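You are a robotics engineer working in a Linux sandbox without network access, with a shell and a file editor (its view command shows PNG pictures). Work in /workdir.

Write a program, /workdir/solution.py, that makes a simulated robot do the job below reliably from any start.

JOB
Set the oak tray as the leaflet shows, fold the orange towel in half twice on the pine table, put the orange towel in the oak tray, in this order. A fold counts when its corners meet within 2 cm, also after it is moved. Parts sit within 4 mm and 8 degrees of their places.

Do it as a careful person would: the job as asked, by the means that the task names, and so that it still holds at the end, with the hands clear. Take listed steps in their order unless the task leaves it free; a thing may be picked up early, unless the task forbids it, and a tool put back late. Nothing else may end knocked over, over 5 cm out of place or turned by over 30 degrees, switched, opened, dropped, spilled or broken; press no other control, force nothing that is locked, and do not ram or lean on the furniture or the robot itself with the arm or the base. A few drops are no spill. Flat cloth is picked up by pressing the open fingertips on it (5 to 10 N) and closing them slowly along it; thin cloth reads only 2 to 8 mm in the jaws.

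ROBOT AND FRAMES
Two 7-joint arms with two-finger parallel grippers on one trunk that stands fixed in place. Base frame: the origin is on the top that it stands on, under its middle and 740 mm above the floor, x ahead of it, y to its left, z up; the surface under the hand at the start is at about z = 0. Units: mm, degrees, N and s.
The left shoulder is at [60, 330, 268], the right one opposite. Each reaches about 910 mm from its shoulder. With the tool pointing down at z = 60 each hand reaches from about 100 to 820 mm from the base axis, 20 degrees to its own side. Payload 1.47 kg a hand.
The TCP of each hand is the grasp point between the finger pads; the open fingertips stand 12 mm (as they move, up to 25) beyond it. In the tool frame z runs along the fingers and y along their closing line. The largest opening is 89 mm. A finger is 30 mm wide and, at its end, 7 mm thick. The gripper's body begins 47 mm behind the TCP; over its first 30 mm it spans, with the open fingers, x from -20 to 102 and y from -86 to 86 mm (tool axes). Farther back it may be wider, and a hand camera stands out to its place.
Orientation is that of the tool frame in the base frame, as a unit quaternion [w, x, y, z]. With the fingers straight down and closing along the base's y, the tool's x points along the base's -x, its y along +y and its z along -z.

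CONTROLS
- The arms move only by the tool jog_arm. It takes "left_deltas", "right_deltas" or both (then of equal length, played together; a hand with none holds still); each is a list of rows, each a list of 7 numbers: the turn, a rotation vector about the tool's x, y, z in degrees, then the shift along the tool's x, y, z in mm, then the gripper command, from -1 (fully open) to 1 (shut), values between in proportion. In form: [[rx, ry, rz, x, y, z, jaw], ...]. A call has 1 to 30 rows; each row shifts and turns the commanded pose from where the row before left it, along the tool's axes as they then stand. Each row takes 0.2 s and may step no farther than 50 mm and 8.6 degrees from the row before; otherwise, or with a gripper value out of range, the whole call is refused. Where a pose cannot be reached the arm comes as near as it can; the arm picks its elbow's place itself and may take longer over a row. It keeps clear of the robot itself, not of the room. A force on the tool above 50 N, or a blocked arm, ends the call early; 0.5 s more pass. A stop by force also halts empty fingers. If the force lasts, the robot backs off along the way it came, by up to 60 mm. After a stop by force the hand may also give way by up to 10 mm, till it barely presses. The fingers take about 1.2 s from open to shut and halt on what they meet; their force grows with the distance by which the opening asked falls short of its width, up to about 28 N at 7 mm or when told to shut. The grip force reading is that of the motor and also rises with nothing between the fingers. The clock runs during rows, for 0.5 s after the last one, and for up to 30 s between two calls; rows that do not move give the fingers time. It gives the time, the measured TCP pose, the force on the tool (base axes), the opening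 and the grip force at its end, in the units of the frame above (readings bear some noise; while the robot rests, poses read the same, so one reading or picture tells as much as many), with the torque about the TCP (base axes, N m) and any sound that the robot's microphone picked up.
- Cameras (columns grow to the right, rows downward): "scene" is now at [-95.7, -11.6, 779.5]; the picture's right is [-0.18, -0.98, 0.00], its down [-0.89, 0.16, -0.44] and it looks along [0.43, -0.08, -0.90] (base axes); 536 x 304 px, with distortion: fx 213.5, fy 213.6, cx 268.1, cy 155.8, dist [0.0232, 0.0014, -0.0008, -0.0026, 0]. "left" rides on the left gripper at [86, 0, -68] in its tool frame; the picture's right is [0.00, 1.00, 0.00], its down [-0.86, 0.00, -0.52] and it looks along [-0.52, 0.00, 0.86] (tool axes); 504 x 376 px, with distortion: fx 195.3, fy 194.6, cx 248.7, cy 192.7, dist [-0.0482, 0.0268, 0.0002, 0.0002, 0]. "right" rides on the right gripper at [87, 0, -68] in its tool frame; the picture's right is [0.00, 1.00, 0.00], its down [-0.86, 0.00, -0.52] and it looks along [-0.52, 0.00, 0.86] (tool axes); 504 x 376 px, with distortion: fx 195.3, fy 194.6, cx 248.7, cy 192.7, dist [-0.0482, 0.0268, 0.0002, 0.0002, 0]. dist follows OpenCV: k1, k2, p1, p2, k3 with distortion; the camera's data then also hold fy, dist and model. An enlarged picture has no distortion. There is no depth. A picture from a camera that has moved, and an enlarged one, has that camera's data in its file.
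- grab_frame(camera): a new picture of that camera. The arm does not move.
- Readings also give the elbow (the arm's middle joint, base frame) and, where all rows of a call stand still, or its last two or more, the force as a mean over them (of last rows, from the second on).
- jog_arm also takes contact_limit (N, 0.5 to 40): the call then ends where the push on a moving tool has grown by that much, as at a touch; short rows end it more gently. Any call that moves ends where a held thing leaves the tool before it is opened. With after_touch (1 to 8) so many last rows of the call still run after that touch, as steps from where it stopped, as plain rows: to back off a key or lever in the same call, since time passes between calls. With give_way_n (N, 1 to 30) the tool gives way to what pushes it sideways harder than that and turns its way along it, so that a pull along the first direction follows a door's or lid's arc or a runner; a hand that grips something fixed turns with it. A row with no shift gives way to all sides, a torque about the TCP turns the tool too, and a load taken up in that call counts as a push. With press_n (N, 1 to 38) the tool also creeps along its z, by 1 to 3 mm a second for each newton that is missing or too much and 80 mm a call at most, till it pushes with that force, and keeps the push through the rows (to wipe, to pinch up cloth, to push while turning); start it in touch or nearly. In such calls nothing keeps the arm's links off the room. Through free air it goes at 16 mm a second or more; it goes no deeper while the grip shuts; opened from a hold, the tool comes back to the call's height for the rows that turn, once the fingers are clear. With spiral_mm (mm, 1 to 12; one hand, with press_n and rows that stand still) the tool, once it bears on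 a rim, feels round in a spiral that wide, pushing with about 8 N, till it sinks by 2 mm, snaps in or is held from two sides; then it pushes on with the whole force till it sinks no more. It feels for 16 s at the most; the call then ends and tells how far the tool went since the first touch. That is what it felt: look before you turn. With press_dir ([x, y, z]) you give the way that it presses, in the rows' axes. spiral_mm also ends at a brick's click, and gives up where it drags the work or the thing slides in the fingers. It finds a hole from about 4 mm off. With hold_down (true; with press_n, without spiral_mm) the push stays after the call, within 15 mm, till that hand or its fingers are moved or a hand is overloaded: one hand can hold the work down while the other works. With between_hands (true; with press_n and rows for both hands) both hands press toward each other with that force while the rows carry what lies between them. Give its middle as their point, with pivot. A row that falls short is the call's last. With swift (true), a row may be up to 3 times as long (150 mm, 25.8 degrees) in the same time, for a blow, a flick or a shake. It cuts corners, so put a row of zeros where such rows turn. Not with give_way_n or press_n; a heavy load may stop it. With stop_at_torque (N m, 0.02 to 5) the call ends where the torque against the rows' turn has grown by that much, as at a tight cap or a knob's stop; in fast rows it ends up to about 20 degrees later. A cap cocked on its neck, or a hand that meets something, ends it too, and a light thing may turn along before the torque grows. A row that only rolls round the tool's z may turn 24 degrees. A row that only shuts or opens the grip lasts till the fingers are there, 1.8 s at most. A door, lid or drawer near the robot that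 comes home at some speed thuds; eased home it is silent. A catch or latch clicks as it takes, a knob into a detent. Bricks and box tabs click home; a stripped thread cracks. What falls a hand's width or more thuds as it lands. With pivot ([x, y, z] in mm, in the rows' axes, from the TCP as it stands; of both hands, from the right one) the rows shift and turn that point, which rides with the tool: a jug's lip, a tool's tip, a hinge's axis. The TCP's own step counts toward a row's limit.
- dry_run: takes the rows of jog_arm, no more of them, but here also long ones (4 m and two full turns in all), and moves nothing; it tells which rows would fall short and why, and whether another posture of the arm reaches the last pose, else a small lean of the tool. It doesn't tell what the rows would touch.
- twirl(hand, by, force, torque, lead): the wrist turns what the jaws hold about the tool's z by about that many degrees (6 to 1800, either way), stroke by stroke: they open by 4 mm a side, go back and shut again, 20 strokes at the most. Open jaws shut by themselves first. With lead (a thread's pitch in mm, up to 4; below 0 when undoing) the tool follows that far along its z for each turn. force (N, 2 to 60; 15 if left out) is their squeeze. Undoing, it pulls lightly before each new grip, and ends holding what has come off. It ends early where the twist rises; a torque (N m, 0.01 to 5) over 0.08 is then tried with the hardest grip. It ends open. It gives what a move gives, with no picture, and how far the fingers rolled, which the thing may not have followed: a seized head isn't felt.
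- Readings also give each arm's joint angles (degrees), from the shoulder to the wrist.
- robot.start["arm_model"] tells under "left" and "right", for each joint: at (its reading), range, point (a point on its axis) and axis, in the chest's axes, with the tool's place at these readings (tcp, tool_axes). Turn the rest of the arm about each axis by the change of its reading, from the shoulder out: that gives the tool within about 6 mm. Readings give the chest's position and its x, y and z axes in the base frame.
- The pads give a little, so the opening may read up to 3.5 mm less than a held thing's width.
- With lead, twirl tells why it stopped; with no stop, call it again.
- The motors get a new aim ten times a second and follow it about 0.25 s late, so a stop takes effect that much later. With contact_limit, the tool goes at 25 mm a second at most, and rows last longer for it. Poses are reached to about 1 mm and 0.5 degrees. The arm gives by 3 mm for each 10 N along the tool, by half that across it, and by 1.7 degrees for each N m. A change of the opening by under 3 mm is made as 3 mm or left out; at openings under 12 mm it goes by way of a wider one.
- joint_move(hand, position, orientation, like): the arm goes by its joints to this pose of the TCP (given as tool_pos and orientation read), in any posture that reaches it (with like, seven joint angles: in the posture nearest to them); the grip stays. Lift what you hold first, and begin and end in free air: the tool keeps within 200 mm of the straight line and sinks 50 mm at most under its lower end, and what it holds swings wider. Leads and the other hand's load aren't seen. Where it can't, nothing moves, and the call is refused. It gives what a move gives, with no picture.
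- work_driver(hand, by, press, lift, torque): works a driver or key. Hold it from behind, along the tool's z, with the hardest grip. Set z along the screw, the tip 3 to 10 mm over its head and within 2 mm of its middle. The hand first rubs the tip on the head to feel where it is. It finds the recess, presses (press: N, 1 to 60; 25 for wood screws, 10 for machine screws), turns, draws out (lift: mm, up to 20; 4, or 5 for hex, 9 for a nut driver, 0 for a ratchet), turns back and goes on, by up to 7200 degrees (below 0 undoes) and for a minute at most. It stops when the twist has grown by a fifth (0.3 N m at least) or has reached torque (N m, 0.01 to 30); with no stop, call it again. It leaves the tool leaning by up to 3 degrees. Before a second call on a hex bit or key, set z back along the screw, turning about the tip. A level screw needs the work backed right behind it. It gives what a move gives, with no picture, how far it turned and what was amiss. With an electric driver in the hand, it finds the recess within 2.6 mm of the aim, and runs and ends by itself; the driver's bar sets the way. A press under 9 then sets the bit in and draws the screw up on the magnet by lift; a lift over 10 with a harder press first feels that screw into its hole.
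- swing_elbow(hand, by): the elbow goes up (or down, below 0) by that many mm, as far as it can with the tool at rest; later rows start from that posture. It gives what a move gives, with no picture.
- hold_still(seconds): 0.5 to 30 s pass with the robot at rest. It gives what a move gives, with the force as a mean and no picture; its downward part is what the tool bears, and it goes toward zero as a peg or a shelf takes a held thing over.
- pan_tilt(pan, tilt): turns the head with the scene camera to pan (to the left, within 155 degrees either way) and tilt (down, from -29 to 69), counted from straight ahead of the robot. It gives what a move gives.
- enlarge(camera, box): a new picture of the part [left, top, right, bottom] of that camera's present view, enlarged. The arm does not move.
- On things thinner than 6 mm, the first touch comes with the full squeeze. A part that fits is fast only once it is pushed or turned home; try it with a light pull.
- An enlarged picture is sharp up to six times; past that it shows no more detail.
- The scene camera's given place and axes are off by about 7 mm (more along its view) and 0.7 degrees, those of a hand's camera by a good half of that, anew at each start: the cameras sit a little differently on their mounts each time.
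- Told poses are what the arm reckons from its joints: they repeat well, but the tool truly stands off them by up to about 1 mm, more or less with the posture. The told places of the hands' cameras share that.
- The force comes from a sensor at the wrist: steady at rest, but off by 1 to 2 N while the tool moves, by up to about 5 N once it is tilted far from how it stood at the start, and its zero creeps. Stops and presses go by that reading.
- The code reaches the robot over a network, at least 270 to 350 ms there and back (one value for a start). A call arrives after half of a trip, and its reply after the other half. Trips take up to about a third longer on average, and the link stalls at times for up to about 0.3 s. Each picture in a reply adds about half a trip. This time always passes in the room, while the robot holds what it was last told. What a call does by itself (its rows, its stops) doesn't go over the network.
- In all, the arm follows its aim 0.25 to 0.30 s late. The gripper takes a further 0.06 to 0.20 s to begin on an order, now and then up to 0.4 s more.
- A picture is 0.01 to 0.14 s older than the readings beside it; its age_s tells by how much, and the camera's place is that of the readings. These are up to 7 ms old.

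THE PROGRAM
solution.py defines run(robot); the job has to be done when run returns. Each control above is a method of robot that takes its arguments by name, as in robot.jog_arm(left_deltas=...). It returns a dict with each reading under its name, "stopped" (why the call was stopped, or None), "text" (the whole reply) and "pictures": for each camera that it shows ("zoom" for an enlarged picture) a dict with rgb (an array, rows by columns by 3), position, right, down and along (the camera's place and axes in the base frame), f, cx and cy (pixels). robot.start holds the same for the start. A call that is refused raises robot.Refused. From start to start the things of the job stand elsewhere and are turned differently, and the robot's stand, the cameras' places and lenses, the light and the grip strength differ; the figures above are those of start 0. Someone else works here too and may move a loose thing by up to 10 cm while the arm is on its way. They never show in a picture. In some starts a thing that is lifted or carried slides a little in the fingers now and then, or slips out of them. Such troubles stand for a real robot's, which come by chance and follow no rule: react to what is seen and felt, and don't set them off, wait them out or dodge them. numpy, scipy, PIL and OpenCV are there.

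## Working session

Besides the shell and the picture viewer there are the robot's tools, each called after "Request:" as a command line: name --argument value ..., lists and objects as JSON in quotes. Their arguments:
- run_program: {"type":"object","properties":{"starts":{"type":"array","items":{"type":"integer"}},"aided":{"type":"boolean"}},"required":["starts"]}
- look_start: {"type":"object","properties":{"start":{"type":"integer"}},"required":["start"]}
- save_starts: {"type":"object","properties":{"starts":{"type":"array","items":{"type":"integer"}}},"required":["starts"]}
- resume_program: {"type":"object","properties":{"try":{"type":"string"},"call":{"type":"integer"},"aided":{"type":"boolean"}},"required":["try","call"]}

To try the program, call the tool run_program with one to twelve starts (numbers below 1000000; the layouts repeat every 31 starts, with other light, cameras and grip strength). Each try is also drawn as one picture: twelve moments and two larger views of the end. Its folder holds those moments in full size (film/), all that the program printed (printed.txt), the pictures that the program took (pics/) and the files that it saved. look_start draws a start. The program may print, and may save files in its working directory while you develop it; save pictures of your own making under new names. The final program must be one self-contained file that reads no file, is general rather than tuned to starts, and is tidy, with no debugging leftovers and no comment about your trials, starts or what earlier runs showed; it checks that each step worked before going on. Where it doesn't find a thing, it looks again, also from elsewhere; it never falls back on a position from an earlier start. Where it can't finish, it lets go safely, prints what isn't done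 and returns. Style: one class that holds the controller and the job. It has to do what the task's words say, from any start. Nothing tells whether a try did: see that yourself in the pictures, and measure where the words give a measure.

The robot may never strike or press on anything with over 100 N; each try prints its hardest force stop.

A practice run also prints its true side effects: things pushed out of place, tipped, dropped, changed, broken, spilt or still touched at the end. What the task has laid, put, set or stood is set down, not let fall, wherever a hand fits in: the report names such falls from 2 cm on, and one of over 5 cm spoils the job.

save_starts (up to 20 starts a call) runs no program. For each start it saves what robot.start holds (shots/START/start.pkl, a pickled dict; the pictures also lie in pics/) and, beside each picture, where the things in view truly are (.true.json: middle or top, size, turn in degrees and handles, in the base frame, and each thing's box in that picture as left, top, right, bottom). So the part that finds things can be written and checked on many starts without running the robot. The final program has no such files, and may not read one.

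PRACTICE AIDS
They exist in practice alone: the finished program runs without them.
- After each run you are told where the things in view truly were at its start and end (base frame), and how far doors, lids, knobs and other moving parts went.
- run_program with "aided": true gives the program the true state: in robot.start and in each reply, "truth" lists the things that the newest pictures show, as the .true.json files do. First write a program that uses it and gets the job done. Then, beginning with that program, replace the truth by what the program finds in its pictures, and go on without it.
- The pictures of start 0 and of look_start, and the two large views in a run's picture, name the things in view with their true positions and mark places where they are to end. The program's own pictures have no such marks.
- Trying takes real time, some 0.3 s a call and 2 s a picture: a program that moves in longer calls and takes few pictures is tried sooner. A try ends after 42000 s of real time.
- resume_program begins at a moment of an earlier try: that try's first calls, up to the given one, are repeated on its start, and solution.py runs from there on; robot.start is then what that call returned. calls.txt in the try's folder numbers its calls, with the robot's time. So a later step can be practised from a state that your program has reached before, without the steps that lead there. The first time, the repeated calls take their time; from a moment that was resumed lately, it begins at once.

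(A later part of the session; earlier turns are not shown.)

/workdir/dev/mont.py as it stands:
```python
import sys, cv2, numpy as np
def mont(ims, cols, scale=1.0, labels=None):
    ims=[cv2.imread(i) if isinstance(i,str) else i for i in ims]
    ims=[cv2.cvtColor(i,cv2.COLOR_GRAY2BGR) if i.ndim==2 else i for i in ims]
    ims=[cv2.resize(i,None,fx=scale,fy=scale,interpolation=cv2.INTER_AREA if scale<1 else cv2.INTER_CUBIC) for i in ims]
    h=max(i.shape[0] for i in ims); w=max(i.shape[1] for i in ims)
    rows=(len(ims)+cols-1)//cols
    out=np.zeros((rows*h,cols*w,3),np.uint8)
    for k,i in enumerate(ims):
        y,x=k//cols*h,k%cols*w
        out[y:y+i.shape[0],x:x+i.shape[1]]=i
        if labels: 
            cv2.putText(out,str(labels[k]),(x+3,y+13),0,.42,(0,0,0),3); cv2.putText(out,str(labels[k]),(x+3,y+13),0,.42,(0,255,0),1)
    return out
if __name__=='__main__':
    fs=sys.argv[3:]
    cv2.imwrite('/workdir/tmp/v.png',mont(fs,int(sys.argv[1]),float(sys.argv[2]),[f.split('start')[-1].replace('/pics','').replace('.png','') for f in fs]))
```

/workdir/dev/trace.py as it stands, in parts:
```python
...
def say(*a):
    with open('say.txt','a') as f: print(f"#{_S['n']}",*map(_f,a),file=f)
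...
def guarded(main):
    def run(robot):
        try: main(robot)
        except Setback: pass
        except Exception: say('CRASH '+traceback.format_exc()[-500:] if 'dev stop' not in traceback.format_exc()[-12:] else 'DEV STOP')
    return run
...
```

```bash
cd /workdir && cat > dev/tw.sh <<'P'
#!/bin/bash
# tw.sh RUN [starts] : towel lines
for d in /workdir/runs/$1_start${2:-*}; do echo "== ${d##*/}"; sed -n '/CLEARED/,$p' $d/say.txt | grep -vE "${3:-touch|CLEARED}" | cut -c1-${4:-150}; done
P
chmod +x dev/tw.sh; dev/tw.sh 040
```

```text
== 040_start15
#38 outline 236 [251,145] [509,155] 128 tips [[66,0,[25.6,32]],[73,1,[-8.1,-4.5]],[98,2,[47,-26.8]],[108,1,[-22.2,-51]]]
#38 TOWEL  [[510,250,4],[406,155,15],[593,123,3],[499,231,84]] .23 top 92 d [141,190,164,82,151,138]
#42 grip [l,4.3,22.4]
#50 tail [516,42,160] .21 err [2.5,-4.8,5.2]
#56 tail [519,46,156] .37 err [2.8,3.0,-1.9]
#58 grip [r,3.2,23.1]
#58 TOWEL caught 442 [[515,114,257],[545,123,605],[575,113,394],[519,45,164]] .14 top 615 d [349,213,246,115,149,448]
#67 outline 528 [545,185] [638,173] 91 tips [[34,3,[104,23.3]],[76,1,[-.34,5.6]],[83,0,[-2.2,2.6]],[98,2,[-3.0,-.27]]]
#67 TOWEL  [[544,124,5],[717,446,4],[570,328,6],[684,-3,41]] .44 top 74 d [365,188,351,192,205,451]
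#67 TIGHT left -1.9 ([578,324,115] y-26 t180)
#73 grip [l,4.3,22.6]
#75 TIGHT right 5.7 ([607,-6.4,357] y50 t145)
#85 outline 1022 [394,280] [572,178] 87 tips [[47,3,[-25.9,7.3]],[87,2,[-3.1,3.5]],[97,1,[-3.6,.85]],[98,0,[-6.3,-.82]]]
#85 TOWEL  [[681,-28,3],[712,370,4],[444,382,15],[411,-1,3]] .98 top 15 d [399,268,384,271,473,477]
#85 TIGHT left -16.2 ([579,360,115] y-93 t180)
#85 SETBACK the left arm has no room for that
#85 CRASH ^^^^^^^^^^^^^^^^^^^^^^^^^^^^^^^^^^^^^
  File "solution.py", line 1169, in pinch
    self.ready(hand, [raised(pose, 90), pose, raised(pose, 90), *then[hand]])
    ~~~~~~~~~~^^^^^^^^^^^^^^^^^^^^^^^^^^^^^^^^^^^^^^^^^^^^^^^^^^^^^^^^^^^^^^^
  File "solution.py", line 1346, in _r
    _ready(self,hand,path,sway,**k)
    ~~~~~~^^^^^^^^^^^^^^^^^^^^^^^^^
  File "solution.py", line 711, in ready
    raise Setback(f"the {hand} arm has no room for that")
<run_path>.Setback: the left arm has no room for that

== 040_start16
#66 outline 316 [256,177] [574,161] 167 tips [[54,1,[-1.9,-4.5]],[92,3,[28.1,41]],[94,1,[-40,-37]],[98,2,[56,-24.1]]]
#66 TOWEL  [[523,225,3],[465,90,15],[652,141,3],[525,237,65]] .30 top 92 d [147,194,170,63,153,166]
#70 grip [l,2.9,23.4]
#79 tail [493,-13.5,155] .02 err [20.6,-30,21.3]
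#85 tail [506,-14.4,136] .51 err [3.6,6.6,-3.6]
#87 grip [r,2.9,13.3]
#87 TOWEL caught 463 [[510,55,237],[544,57,598],[548,53,381],[506,-7,145]] .15 top 612 d [362,217,247,111,148,459]
#96 outline 533 [539,177] [636,121] 92 tips [[12,3,[92,37]],[73,0,[-2.6,3.0]],[87,1,[71,51]],[107,2,[27.5,-57]]]
#96 TOWEL  [[546,66,5],[704,401,3],[587,275,8],[690,-54,37]] .45 top 69 d [370,172,345,190,213,456]
#96 SETBACK the towel's next corner does not show
#96 CRASH Traceback (most recent call last):
  File "solution.py", line 1356, in run
    try: main(robot)
         ~~~~^^^^^^^
  File "solution.py", line 1400, in run
    j.take_long_edge(j.take_diagonal(o)-5)
    ~~~~~~~~~~~~~~~~^^^^^^^^^^^^^^^^^^^^^^
  File "solution.py", line 1249, in take_long_edge
    raise Setback("the towel's next corner does not show")
<run_path>.Setback: the towel's next corner does not show

== 040_start18
#67 outline 338 [245,183] [640,313] 168 tips [[53,1,[-2.4,-5.8]],[89,1,[-41,-36]],[101,0,[64,13.4]],[108,3,[-.33,.71]]]
#67 TOWEL  [[589,371,3],[532,237,15],[717,290,3],[672,392,4]] .32 top 60 d [146,192,111,85,151,209]
#71 grip [l,2.9,27.7]
#80 tail [490,129,134] .41 err [18.6,-6.6,1.3]
#86 tail [495,110,142] 2.3 err [4.3,3.0,-.05]
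#88 grip [r,2.3,28.3]
#88 TOWEL caught 459 [[512,200,240],[542,181,599],[570,131,389],[496,114,148]] .13 top 615 d [360,217,252,126,174,458]
#97 outline 503 [437,185] [631,298] 91 tips [[25,0,[-3.9,-.06]],[47,3,[6.4,42]],[84,1,[-3.5,-1.9]],[125,2,[79,-21.4]]]
#97 TOWEL  [[539,184,5],[711,522,5],[634,377,3],[688,67,38]] .51 top 70 d [379,164,316,192,215,456]
#97 SETBACK the towel's next corner does not show
#97 CRASH Traceback (most recent call last):
  File "solution.py", line 1356, in run
    try: main(robot)
         ~~~~^^^^^^^
  File "solution.py", line 1400, in run
    j.take_long_edge(j.take_diagonal(o)-5)
    ~~~~~~~~~~~~~~~~^^^^^^^^^^^^^^^^^^^^^^
  File "solution.py", line 1249, in take_long_edge
    raise Setback("the towel's next corner does not show")
<run_path>.Setback: the towel's next corner does not show

== 040_start2
#66 outline 318 [246,177] [654,131] 139 tips [[66,1,[-6.6,-4.2]],[84,3,[13.1,-16.9]],[91,3,[-7.4,-41]],[99,2,[53,-26.8]]]
#66 TOWEL  [[635,215,3],[526,124,15],[714,82,3],[720,192,3]] .31 top 62 d [142,193,110,88,154,205]
#70 grip [l,4.0,27.9]
#72 TIGHT right .23 ([503,-81,189] y80 t105)
#78 tail [589,62,171] 4.1 err [.75,-3.5,10.0]
#84 tail [494,3.2,207] .03 err [16.2,-106,73]
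#86 grip [r,4.8,27.9]
#86 TOWEL caught 400 [[515,120,226],[551,89,607],[519,110,363],[483,105,133]] .12 top 610 d [383,246,232,99,137,479]
#95 outline 587 [438,184] [660,144] 105 tips [[31,1,[-64,-21.4]],[54,3,[31,91]],[70,1,[-2.8,-2.6]],[95,3,[-19.1,51]]]
#95 TOWEL  [[648,20,3],[683,380,6],[521,321,4],[626,-54,21]] .56 top 50 d [361,172,389,79,326,437]
#100 grip [l,4.5,25.3]
#102 TIGHT right -2.3 ([607,-21.9,357] y50 t145)
#106 TEXT jog_arm [the right upper arm leant on something, up to 28 N]
#108 SETBACK the right arm would run out of room
#108 CRASH robot)
         ~~~~^^^^^^^
  File "solution.py", line 1400, in run
    j.take_long_edge(j.take_diagonal(o)-5)
    ~~~~~~~~~~~~~~~~^^^^^^^^^^^^^^^^^^^^^^
  File "solution.py", line 1261, in take_long_edge
    self.leave(SIDE, 45)
    ~~~~~~~~~~^^^^^^^^^^
  File "solution.py", line 1192, in leave
    self.follow(paths)
    ~~~~~~~~~~~^^^^^^^
  File "solution.py", line 727, in follow
    raise Setback(f"the {hand} arm would run out of room")
<run_path>.Setback: the right arm would run out of room

== 040_start27
#68 outline 272 [243,158] [587,247] 124 tips [[57,1,[-2.4,-3.1]],[73,0,[32,24.7]],[100,1,[-31,-41]],[110,2,[55,-29.8]]]
#68 TOWEL  [[600,342,3],[466,281,12],[632,194,3],[581,331,55]] .27 top 85 d [147,187,155,56,151,132]
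#72 grip [l,8.9,21.8]
#80 tail [510,140,123] .94 err [30,24.1,-23.3]
#86 tail [512,86,164] .03 err [1.4,-2.9,3.3]
#89 grip [r,3.5,28.3]
#89 TOWEL caught 435 [[519,137,249],[541,167,592],[550,151,391],[513,91,166]] .14 top 619 d [345,201,235,95,146,433]
#98 outline 522 [481,201] [623,255] 92 tips [[42,3,[43,28.8]],[64,1,[5.8,9.0]],[76,0,[-2.4,4.6]],[124,2,[88,-14.2]]]
#98 TOWEL  [[523,164,5],[709,492,4],[644,357,3],[686,45,33]] .49 top 54 d [377,149,316,203,227,448]
#98 SETBACK the towel's next corner does not show
#98 CRASH Traceback (most recent call last):
  File "solution.py", line 1356, in run
    try: main(robot)
         ~~~~^^^^^^^
  File "solution.py", line 1400, in run
    j.take_long_edge(j.take_diagonal(o)-5)
    ~~~~~~~~~~~~~~~~^^^^^^^^^^^^^^^^^^^^^^
  File "solution.py", line 1249, in take_long_edge
    raise Setback("the towel's next corner does not show")
<run_path>.Setback: the towel's next corner does not show

== 040_start4
#67 outline 307 [246,167] [611,270] 155 tips [[66,3,[23.1,-21.9]],[67,1,[-4.9,-4.3]],[97,2,[43,19.8]],[104,2,[49,-29.4]]]
#67 TOWEL  [[573,349,3],[493,234,15],[687,241,3],[671,328,9]] .30 top 67 d [140,194,88,100,157,201]
#71 grip [l,4.0,28.0]
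#79 tail [590,81,189] 9.2 err [-4.9,3.7,27.2]
#79 SETBACK the towel does not hang by a corner
#79 CRASH  1356, in run
    try: main(robot)
         ~~~~^^^^^^^
  File "solution.py", line 1400, in run
    j.take_long_edge(j.take_diagonal(o)-5)
                     ~~~~~~~~~~~~~~~^^^
  File "solution.py", line 1324, in w
    try: r=fn(*a,**k)
           ~~^^^^^^^^
  File "solution.py", line 1215, in take_diagonal
    tail = self.see_tail(tail)
  File "solution.py", line 1202, in see_tail
    raise Setback("the towel does not hang by a corner")
<run_path>.Setback: the towel does not hang by a corner
```

```bash
cd /workdir && sed -i "s/        except Exception: say('CRASH '/        except Setback: pass\n        except Exception: say('CRASH '/" dev/trace.py && cd runs && python3 ../dev/mont.py 3 0.75 040_start15/c067.jpg 040_start16/c096.jpg 040_start18/c097.jpg 040_start27/c098.jpg 040_start2/c095.jpg 040_start15/c085.jpg && cp ../tmp/v.png ../tmp/v1.png && python3 ../dev/mont.py 4 0.6 040_start15/t0*.jpg 040_start16/t0*.jpg 040_start2/t0*.jpg 040_start27/t080.jpg 040_start4/t0*.jpg
```

```text
(no output)
```

View /workdir/tmp/v1.png

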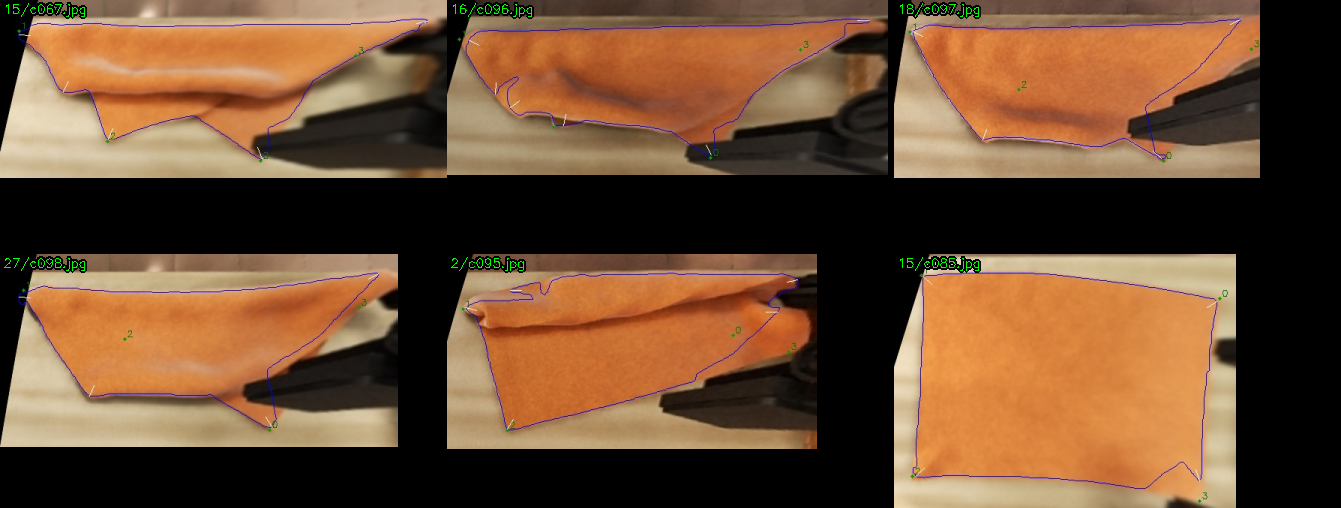

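View /workdir/tmp/v.png

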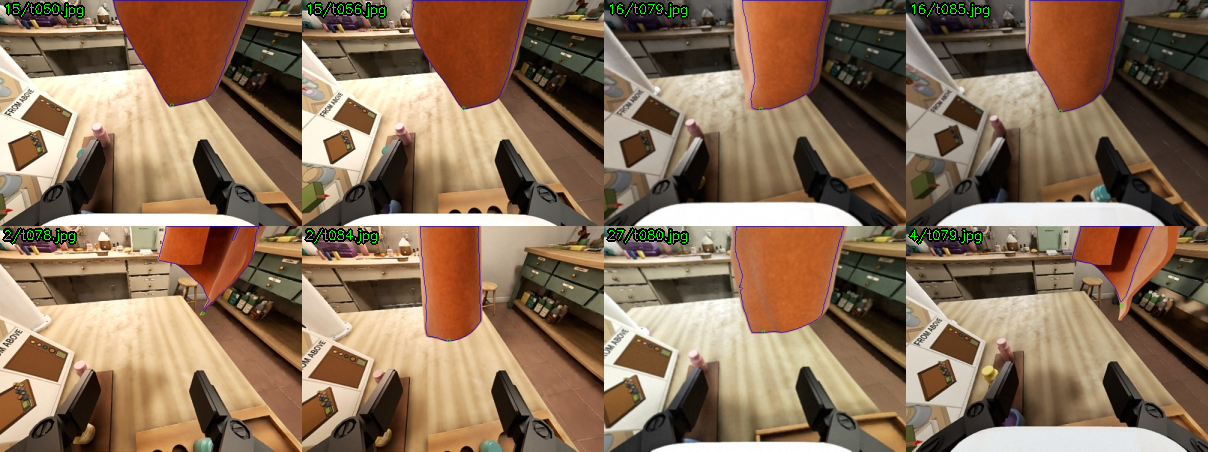

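```bash
cd /workdir; ls; wc -l src/*.py dev/*.py; cat src/0_geometry.py
```

```text
__pycache__
dev
pics
runs
shots
solution.py
src
start0
tmp
   149 src/0_geometry.py
   333 src/1_vision.py
    62 src/2_cloth.py
    83 src/3_arm.py
   274 src/4_control.py
   243 src/5_tray.py
   139 src/6_towel.py
   168 dev/base.py
    17 dev/data.py
    67 dev/e1.py
    29 dev/e2.py
    19 dev/e3.py
    27 dev/e4.py
    93 dev/e5.py
    13 dev/e6.py
     2 dev/ed.py
    60 dev/lib.py
     9 dev/m_t.py
     3 dev/m_tray.py
    11 dev/m_x.py
    17 dev/mont.py
   113 dev/trace.py
  1931 total
"""Sets the oak tray as the leaflet shows, folds the orange towel twice and lays it in the tray.

Lengths are mm, angles degrees. A pose is a pair (position, axes) in the base frame.
"""
import contextlib
import itertools

import cv2
import numpy as np
from scipy.ndimage import gaussian_filter1d, minimum_filter1d
from scipy.optimize import least_squares
from scipy.signal import correlate
from scipy.spatial import KDTree
from scipy.spatial.transform import Rotation

SHOULDER = {"left": np.array([60.0, 330.0, 268.0]), "right": np.array([60.0, -330.0, 268.0])}
SIDE = {"left": -1, "right": 1}
FULL_OPEN = 88.8
FAR_EDGE, TOWEL = 730, (395, 275)
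AHEAD, LEFT, UP = np.eye(3)


class Setback(Exception):
    """A step did not work; it may be tried again."""


# ---------------------------------------------------------------- geometry

def other(hand):
    return "left" if hand == "right" else "right"


def rot(vector):
    return Rotation.from_rotvec(vector, degrees=True).as_matrix()


def rotvec(matrix):
    return Rotation.from_matrix(matrix).as_rotvec(degrees=True)


def norm(v):
    return np.linalg.norm(v, axis=-1)


def unit(v):
    return np.asarray(v, float) / np.maximum(norm(v), 1e-9)[..., None]


def bearing(v):
    return float(np.degrees(np.arctan2(v[1], v[0])))


def toward(angle):
    return np.array([np.cos(np.radians(angle)), np.sin(np.radians(angle)), 0.0])


def angle_between(a, b):
    return np.degrees(np.arccos(np.clip((unit(a) * unit(b)).sum(-1), -1, 1)))


def swing(a, b):
    """The shortest rotation vector that takes direction a to b."""
    return unit(np.cross(a, b)) * angle_between(a, b)


def wrap(angle, period=360):
    return (angle + period / 2) % period - period / 2


def at(p, z):
    return np.array([p[0], p[1], z], float)


def placed(pose, points):
    return pose[0] + np.asarray(points, float) @ pose[1].T


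def within(pose, points):
    return (np.asarray(points, float) - pose[0]) @ pose[1]


def compose(outer, inner):
    return placed(outer, inner[0]), outer[1] @ inner[1]


def inverse(pose):
    return -pose[0] @ pose[1], pose[1].T


def raised(pose, by):
    return pose[0] + by * UP, pose[1]


def attitude(heading, lean=0.0, lean_to=0.0):
    """Tool axes with the camera side at `heading` and the fingers leaning from straight down toward `lean_to`."""
    return rot(np.cross(toward(lean_to), UP) * lean) @ rot(UP * heading) @ np.diag([1.0, -1.0, -1.0])


def split(axes):
    """The heading of tool axes and their lean as a rotation vector."""
    lean = swing(-UP, axes[:, 2])
    return bearing(rot(-lean) @ axes[:, 0]), lean


def tip_length(width):
    """How far the fingertips stand beyond the TCP at this opening."""
    return float(np.interp(width, [0, 20, 30, 40, 50, 70, FULL_OPEN], [24.5, 25.1, 24.8, 24.1, 22.7, 18.6, 12.1]))


def spot(point, axes, z):
    """The pose that puts the shut fingertips over `point`, their lowest edge at height z."""
    return at(point, z + 10 * abs(axes[2, 0]) + 4 * abs(axes[2, 1])) - 25 * axes[:, 2], axes


def ring(z, x, y=None, corner=None):
    """A circle of radius x, or a rounded rectangle with half sides x and y, at height z."""
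    y, corner = (x, x) if y is None else (y, corner)
    angles = np.radians(np.arange(5, 360, 10))
    c, s = np.cos(angles), np.sin(angles)
    return np.c_[np.sign(c) * (x - corner) + corner * c, np.sign(s) * (y - corner) + corner * s, np.full(36, z)]


def along_loop(loop, count):
    """Evenly spaced points round a closed polygon, and its direction at each."""
    sides = np.roll(loop, -1, 0) - loop
    ends = np.cumsum(norm(sides))
    marks = (np.arange(count) + 0.5) * ends[-1] / count
    i = np.searchsorted(ends, marks)
    return loop[i] + sides[i] - unit(sides[i]) * (ends[i] - marks)[:, None], unit(sides[i])


def hand_pieces(width):
    """Convex pieces of the fingers and the gripper's body, in tool axes."""
    tip, half = tip_length(width), width / 2
    pad = [(x, half + y, tip - back) for back, wide, thick in ((0, 10, 7), (30, 15, 14))
           for x in (-wide, wide) for y in (0, thick)]
    link = pad[4:] + [(x, y, -47) for x in (-17, 17) for y in (0.7 * half, 0.5 * half + 64)]
    body = list(itertools.product((-20, 40), (-60, 60), (-47, -77)))
    return [np.array(piece) * [1, side, 1] for piece in (pad, link) for side in (1, -1)] + [np.array(body, float)]


def hand_cloud(width):
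    """Points spread through the fingers, the gripper's body, the camera and the wrist, in tool axes."""
    rest = [((40, 102), (-22, 22), (-47, -95)), ((-42, 42), (-42, 42), (-105, -200))]
    pieces = hand_pieces(width) + [np.array(list(itertools.product(*spans))) for spans in rest]
    return np.concatenate([np.linspace(a, b, 4) for piece in pieces for a, b in itertools.combinations(piece, 2)])


SIDEWAYS = attitude(80, 75, 80)
```

```bash
cd /workdir; cat src/2_cloth.py src/6_towel.py
```

```text
def cloth_patch(redness, share):
    """The largest patch that is redder than wood, cut off at a share of its own redness: its mask and its border."""
    level, mask, border = 0.52, np.zeros(redness.shape, bool), np.zeros((1, 2), np.int32)
    for _ in range(2):
        loops = cv2.findContours(cv2.morphologyEx(np.uint8(redness > level), cv2.MORPH_OPEN, np.ones((3, 3))),
                                 cv2.RETR_EXTERNAL, cv2.CHAIN_APPROX_NONE)[0]
        if loops:
            border = max(loops, key=cv2.contourArea)[:, 0]
            mask = cv2.fillPoly(np.zeros(redness.shape, np.uint8), [border], 1) > 0
            level = share * np.median(redness[mask])
    return mask, border


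class Outline:
    """The border of the towel on a level, where all views that show a spot agree on its colour."""
    SPOTS = np.stack(np.meshgrid(np.arange(250, 750, 1.5), np.arange(-560, 660, 1.5), 0.0, indexing="ij"), -1)[:, :, 0]

    def __init__(self, views, height, allowed, share=0.58):
        pixels = [view.project(self.SPOTS + height * UP) for view in views]
        seen = np.array([sample(view.clear, px) for view, px in zip(views, pixels)]) > 0
        redness = np.where(seen, [sample(view.redness(), px) for view, px in zip(views, pixels)], 9).min(0)
        mask, border = cloth_patch(redness * (seen.any(0) & allowed), share)
        self.inside, self.area = self.SPOTS[::3, ::3][mask[::3, ::3]], 1.5 ** 2 * mask.sum()
        if self.area < 4000:
            raise Setback("the towel is not to be seen")
        loop = gaussian_filter1d(self.SPOTS[border[:, 1], border[:, 0]], 1.2, axis=0, mode="wrap")
        self.points = along_loop(loop, int(norm(np.roll(loop, 1, 0) - loop).sum() / 2) + 1)[0]
        self.middle = (self.points.min(0) + self.points.max(0)) / 2

    def tips(self):
        """The corners, sharpest first: each one's point, the direction into the cloth, and its angle."""
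        back, ahead = (unit(np.roll(self.points, shift, 0) - self.points) for shift in (14, -14))
        angles = np.where(np.cross(ahead, back)[:, 2] > 0, angle_between(ahead, back), 180)
        sharp = np.flatnonzero((angles < 135) & (angles == minimum_filter1d(angles, 25, mode="wrap")))
        return [(self.points[i], bearing(ahead[i] + back[i]), angles[i]) for i in sharp[np.argsort(angles[sharp])]]

    def frame(self, along):
        """The pose and half sizes of the rectangle round the cloth, its x axis the long side nearest to `along`."""
        middle, sides, angle = cv2.minAreaRect(np.float32(self.points[:, :2]))
        angle = along + wrap(angle + 90 * (sides[1] > sides[0]) - along, 180)
        return (at(middle, 0), rot(UP * angle)), np.array([max(sides), min(sides)]) / 2

    def section(self, pose, low, high):
        """Where the two sides of the cloth cross the y axis of a pose, on average over a stretch of its x axis."""
        x, y, _ = within(pose, self.points).T
        sides = [y[(x > low) & (x < high) & (y * side > 0)] for side in (-1, 1)]
        return np.array([np.median(side) if len(side) else 0 for side in sides])


def lowest_corner(views):
    """The lowest point of a hanging cloth, where the lines of sight to it meet, and by how much they miss."""
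    eyes, crossers = [], []
    for view in views:
        rays = view.sight(cloth_patch(view.redness() * view.clear, 0.66)[1]) @ view.pose[1].T
        slopes = rays[:, 2] / np.maximum(rays @ unit(at(view.pose[1][:, 2], 0)), 0.05)
        ray = unit(rays[slopes < slopes.min() + 0.008].mean(0))
        eyes.append(view.pose[0])
        crossers.append(np.eye(3) - np.outer(ray, ray))
    point = np.linalg.lstsq(np.concatenate(crossers), np.concatenate([c @ e for c, e in zip(crossers, eyes)]))[0]
    return point, max(norm(c @ (point - e)) for c, e in zip(crossers, eyes))

    # ------------------------------------------------------------ handling the towel

    def lane(self):
        """The y from which the table is free for the towel, to the left of the tray."""
        return placed(self.where["tray"], SHAPES["tray"].points)[:, 1].max() + 62

    def see_towel(self, middle, height, z=300):
        """The towel's outline from two sides, by the left hand."""
        out = bearing(middle - SHOULDER["left"]) / 2
        headings = sorted((out - 80, out + 80), key=lambda heading: abs(heading - self.here("left")[3]))
        path = [(at(middle, z) + 0.1 * z * toward(heading), attitude(heading)) for heading in headings]
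        self.rise("left", 150)
        self.ready("left", path)
        views = [self.look("left")]
        self.move("left", path[1])
        return Outline(views + [self.look("left")], height, self.bare_table())

    def pinch(self, spots, width, least, then):
        """Presses the open fingertips on the cloth at each hand's point and heading, shuts them and lifts a little."""
        poses = {hand: spot(point, attitude(heading), 0) for hand, (point, heading) in spots.items()}
        for hand, pose in poses.items():
            self.rise(hand, 100)
            self.opening[hand] = width
            self.ready(hand, [raised(pose, 90), pose, raised(pose, 90), *then[hand]])
        self.follow({hand: [raised(pose, spots[hand][0][2] + 1)] for hand, pose in poses.items()}, step=30)
        jaws = np.r_[[self.jaw(hand)] * 5, np.linspace(self.jaw(hand), 1, 7)]
        self.call("jog_arm", **{hand + "_deltas": [[0] * 6 + [jaw] for jaw in jaws.tolist()] for hand in spots}, press_n=6)
        self.grip(spots, 0)
        self.follow({hand: [raised(pose, 25)] for hand, pose in poses.items()}, step=15)
        if min(map(self.width, spots)) < least:
            raise Setback("the jaws did not get the towel")

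    def over_edge(self, hand, y, heading, drop, end, lean):
        """The way out over the table's far edge with a hanging cloth, down, and back, which draws it out flat."""
        out = np.clip(bearing([FAR_EDGE, y] - SHOULDER[hand][:2]), -20, 20)
        stops = ((FAR_EDGE - 110, drop + 50, 35, out), (FAR_EDGE + 20, drop + 20, 48, out), (FAR_EDGE + 25, 50, 48, out),
                 (FAR_EDGE - 50, 20, 45, out), (end, 10, lean, 0))
        return [spot([x, y], attitude(heading, *leaning), z) for x, z, *leaning in stops]

    def leave(self, hands, width):
        """Lets go of a cloth that was drawn toward the robot, and backs away from it."""
        self.grip(hands, width)
        paths = {}
        for hand in hands:
            position, axes = self.pose(hand)
            paths[hand] = [(position + [-12, -6 * SIDE[hand] * (len(hands) - 1), 18], axes), (position + [40, 0, 130], axes)]
        self.follow(paths)

    def see_tail(self, near):
        """The lowest corner of the hanging towel, by the right hand from the side."""
        views = []
        for aside in (45, -45):
            self.move("right", (near + aside * SIDEWAYS[:, 1] - 125 * SIDEWAYS[:, 2] + 20 * UP, SIDEWAYS))
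            views.append(self.look("right"))
        tail, miss = lowest_corner(views)
        if miss > 8 or norm((tail - near)[:2]) > 150 or tail[2] < 70:
            raise Setback("the towel does not hang by a corner")
        return tail

    def take_diagonal(self, outline):
        """Lifts the towel by a corner and catches the opposite one, which hangs lowest. Gives their distance."""
        y, heading = self.lane(), -130
        top, tail = np.array([535, y + 110, 610]), np.array([525, y + 60, 135])
        point, inward, _ = min(outline.tips(), key=lambda tip: tip[2] + 0.15 * (tip[0] - outline.middle) @ toward(30))
        self.pinch({"left": (at(point + 6 * toward(inward), 4), inward)}, 46, 1,
                   {"left": [(top, attitude(heading, 35, -20)), *self.diagonal(470)["left"]]})
        self.move("left", raised(self.pose("left"), 190), (top, attitude(heading, 35, -20)), step=40)
        self.opening["right"] = FULL_OPEN
        self.ready("right", [(tail - 130 * SIDEWAYS[:, 2] + 20 * UP, SIDEWAYS), (tail, SIDEWAYS), *self.diagonal(470)["right"]])
        tail = self.see_tail(tail)
        held = placed(self.pose("left"), 20 * UP)
        turn = np.clip(wrap(-100 - bearing(tail - held)), -55, 70)
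        self.move("left", (top, attitude(heading + turn, 35, -20)))
        self.call("hold_still", seconds=1)
        tail = at(held, 0) + rot(UP * turn) @ (tail - at(held, 0))
        for _ in range(3):
            tail = self.see_tail(tail)
            catch = tail + 6 * UP - 14 * SIDEWAYS[:, 2]
            self.move("right", (catch - 70 * SIDEWAYS[:, 2], SIDEWAYS), (catch, SIDEWAYS), step=25)
            self.grip(["right"], 0)
            if self.width("right") > 1:
                return norm(held - tail)
            self.grip(["right"], FULL_OPEN)
        raise Setback("the jaws did not get the hanging corner")

    def diagonal(self, span):
        """The way to lay the towel down by its diagonal, so that the other corners trail behind on the table."""
        ends = {"left": (self.lane() + span, attitude(-70, 20, -10)), "right": (self.lane(), attitude(70, 30, 25))}
        return {hand: [spot([x, y], axes, z) for x, z in ((490, 340), (450, 300), (690, 25))] for hand, (y, axes) in ends.items()}

    def take_long_edge(self, span):
        """Lays the diagonal down and moves the left hand to the corner that shares a long edge with the right's."""
        y, paths = self.lane(), self.diagonal(span)
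        self.follow({hand: path[:1] for hand, path in paths.items()}, step=35)
        self.follow({hand: path[1:] for hand, path in paths.items()}, step=25)
        self.move("left", raised(self.pose("left"), -15))
        self.grip(["left"], 50)
        axes = self.pose("left")[1]
        self.move("left", spot([700, y + span + 25], axes, 40), spot([680, y + span + 25], axes, 120))
        expected = np.array([475, y + 0.67 * span, 0])
        outline = self.see_towel(expected + 30 * AHEAD, 4, 230)
        tips = [tip for tip in outline.tips() if norm(tip[0] - expected) < 110 and tip[2] < 120]
        if not tips:
            raise Setback("the towel's next corner does not show")
        point, inward, _ = min(tips, key=lambda tip: norm(tip[0] - expected))
        right, left = self.over_edge("right", y, 45, 280, 450, 15), lambda far: self.over_edge("left", far, -45, 280, 450, 15)
        self.pinch({"left": (at(point + 6 * toward(inward), 4), inward)}, 46, 1, {"left": left(y + 390)})
        self.follow({"left": [raised(self.pose("left"), 70), left(y + 330)[0]],
                     "right": [raised(self.pose("right"), 75), right[0]]}, step=35)
        self.ready("right", right)
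        self.move("left", left(y + 425)[0], contact_limit=3.5)
        far = placed(self.pose("left"), 25 * UP)[1] - 8
        if abs(far - y - TOWEL[0]) > 30:
            raise Setback("the hands do not hold the ends of a long edge")
        self.follow({"left": left(far), "right": right}, step=25)
        self.leave(SIDE, 45)

    def fold_lengthwise(self, outline):
        """Lifts the flat towel by the middles of its short edges, so that it folds, and draws it onto the table."""
        frame, (length, _) = outline.frame(90)
        ends = {hand: placed(frame, [-side * (length - 15), outline.section(frame, *sorted((-side * length, -side * 0.6 * length)))
                                     .mean(), 4]) for hand, side in SIDE.items()}
        along, span = bearing(ends["left"] - ends["right"]), norm(ends["left"] - ends["right"])
        paths = {hand: self.over_edge(hand, self.lane() + 15 + (hand == "left") * (span + 4), 90 * SIDE[hand], 140, 480, 20)
                 for hand in SIDE}
        self.pinch({hand: (ends[hand], along + 180 * (hand == "left")) for hand in SIDE}, 60, 1.5, paths)
        self.follow({hand: [raised(self.pose(hand), 70), *path] for hand, path in paths.items()}, step=25)
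        self.leave(SIDE, 40)

    def fold_across(self, outline):
        """Lifts the strip by its middle, so that it folds again, and draws it onto the table."""
        frame, (length, breadth) = outline.frame(90)
        across = frame[0], frame[1] @ rot(UP * 90)
        point = placed(across, [-breadth + 55, outline.section(across, -0.8 * breadth, 0.8 * breadth).mean(), 10])
        path = self.over_edge("left", self.lane() + 90, -90, 200, 490, 30)
        self.pinch({"left": (point, bearing(across[1][:, 0]))}, 65, 6, {"left": path})
        self.move("left", raised(self.pose("left"), 200), *path, step=25)
        self.leave(["left"], 40)
```

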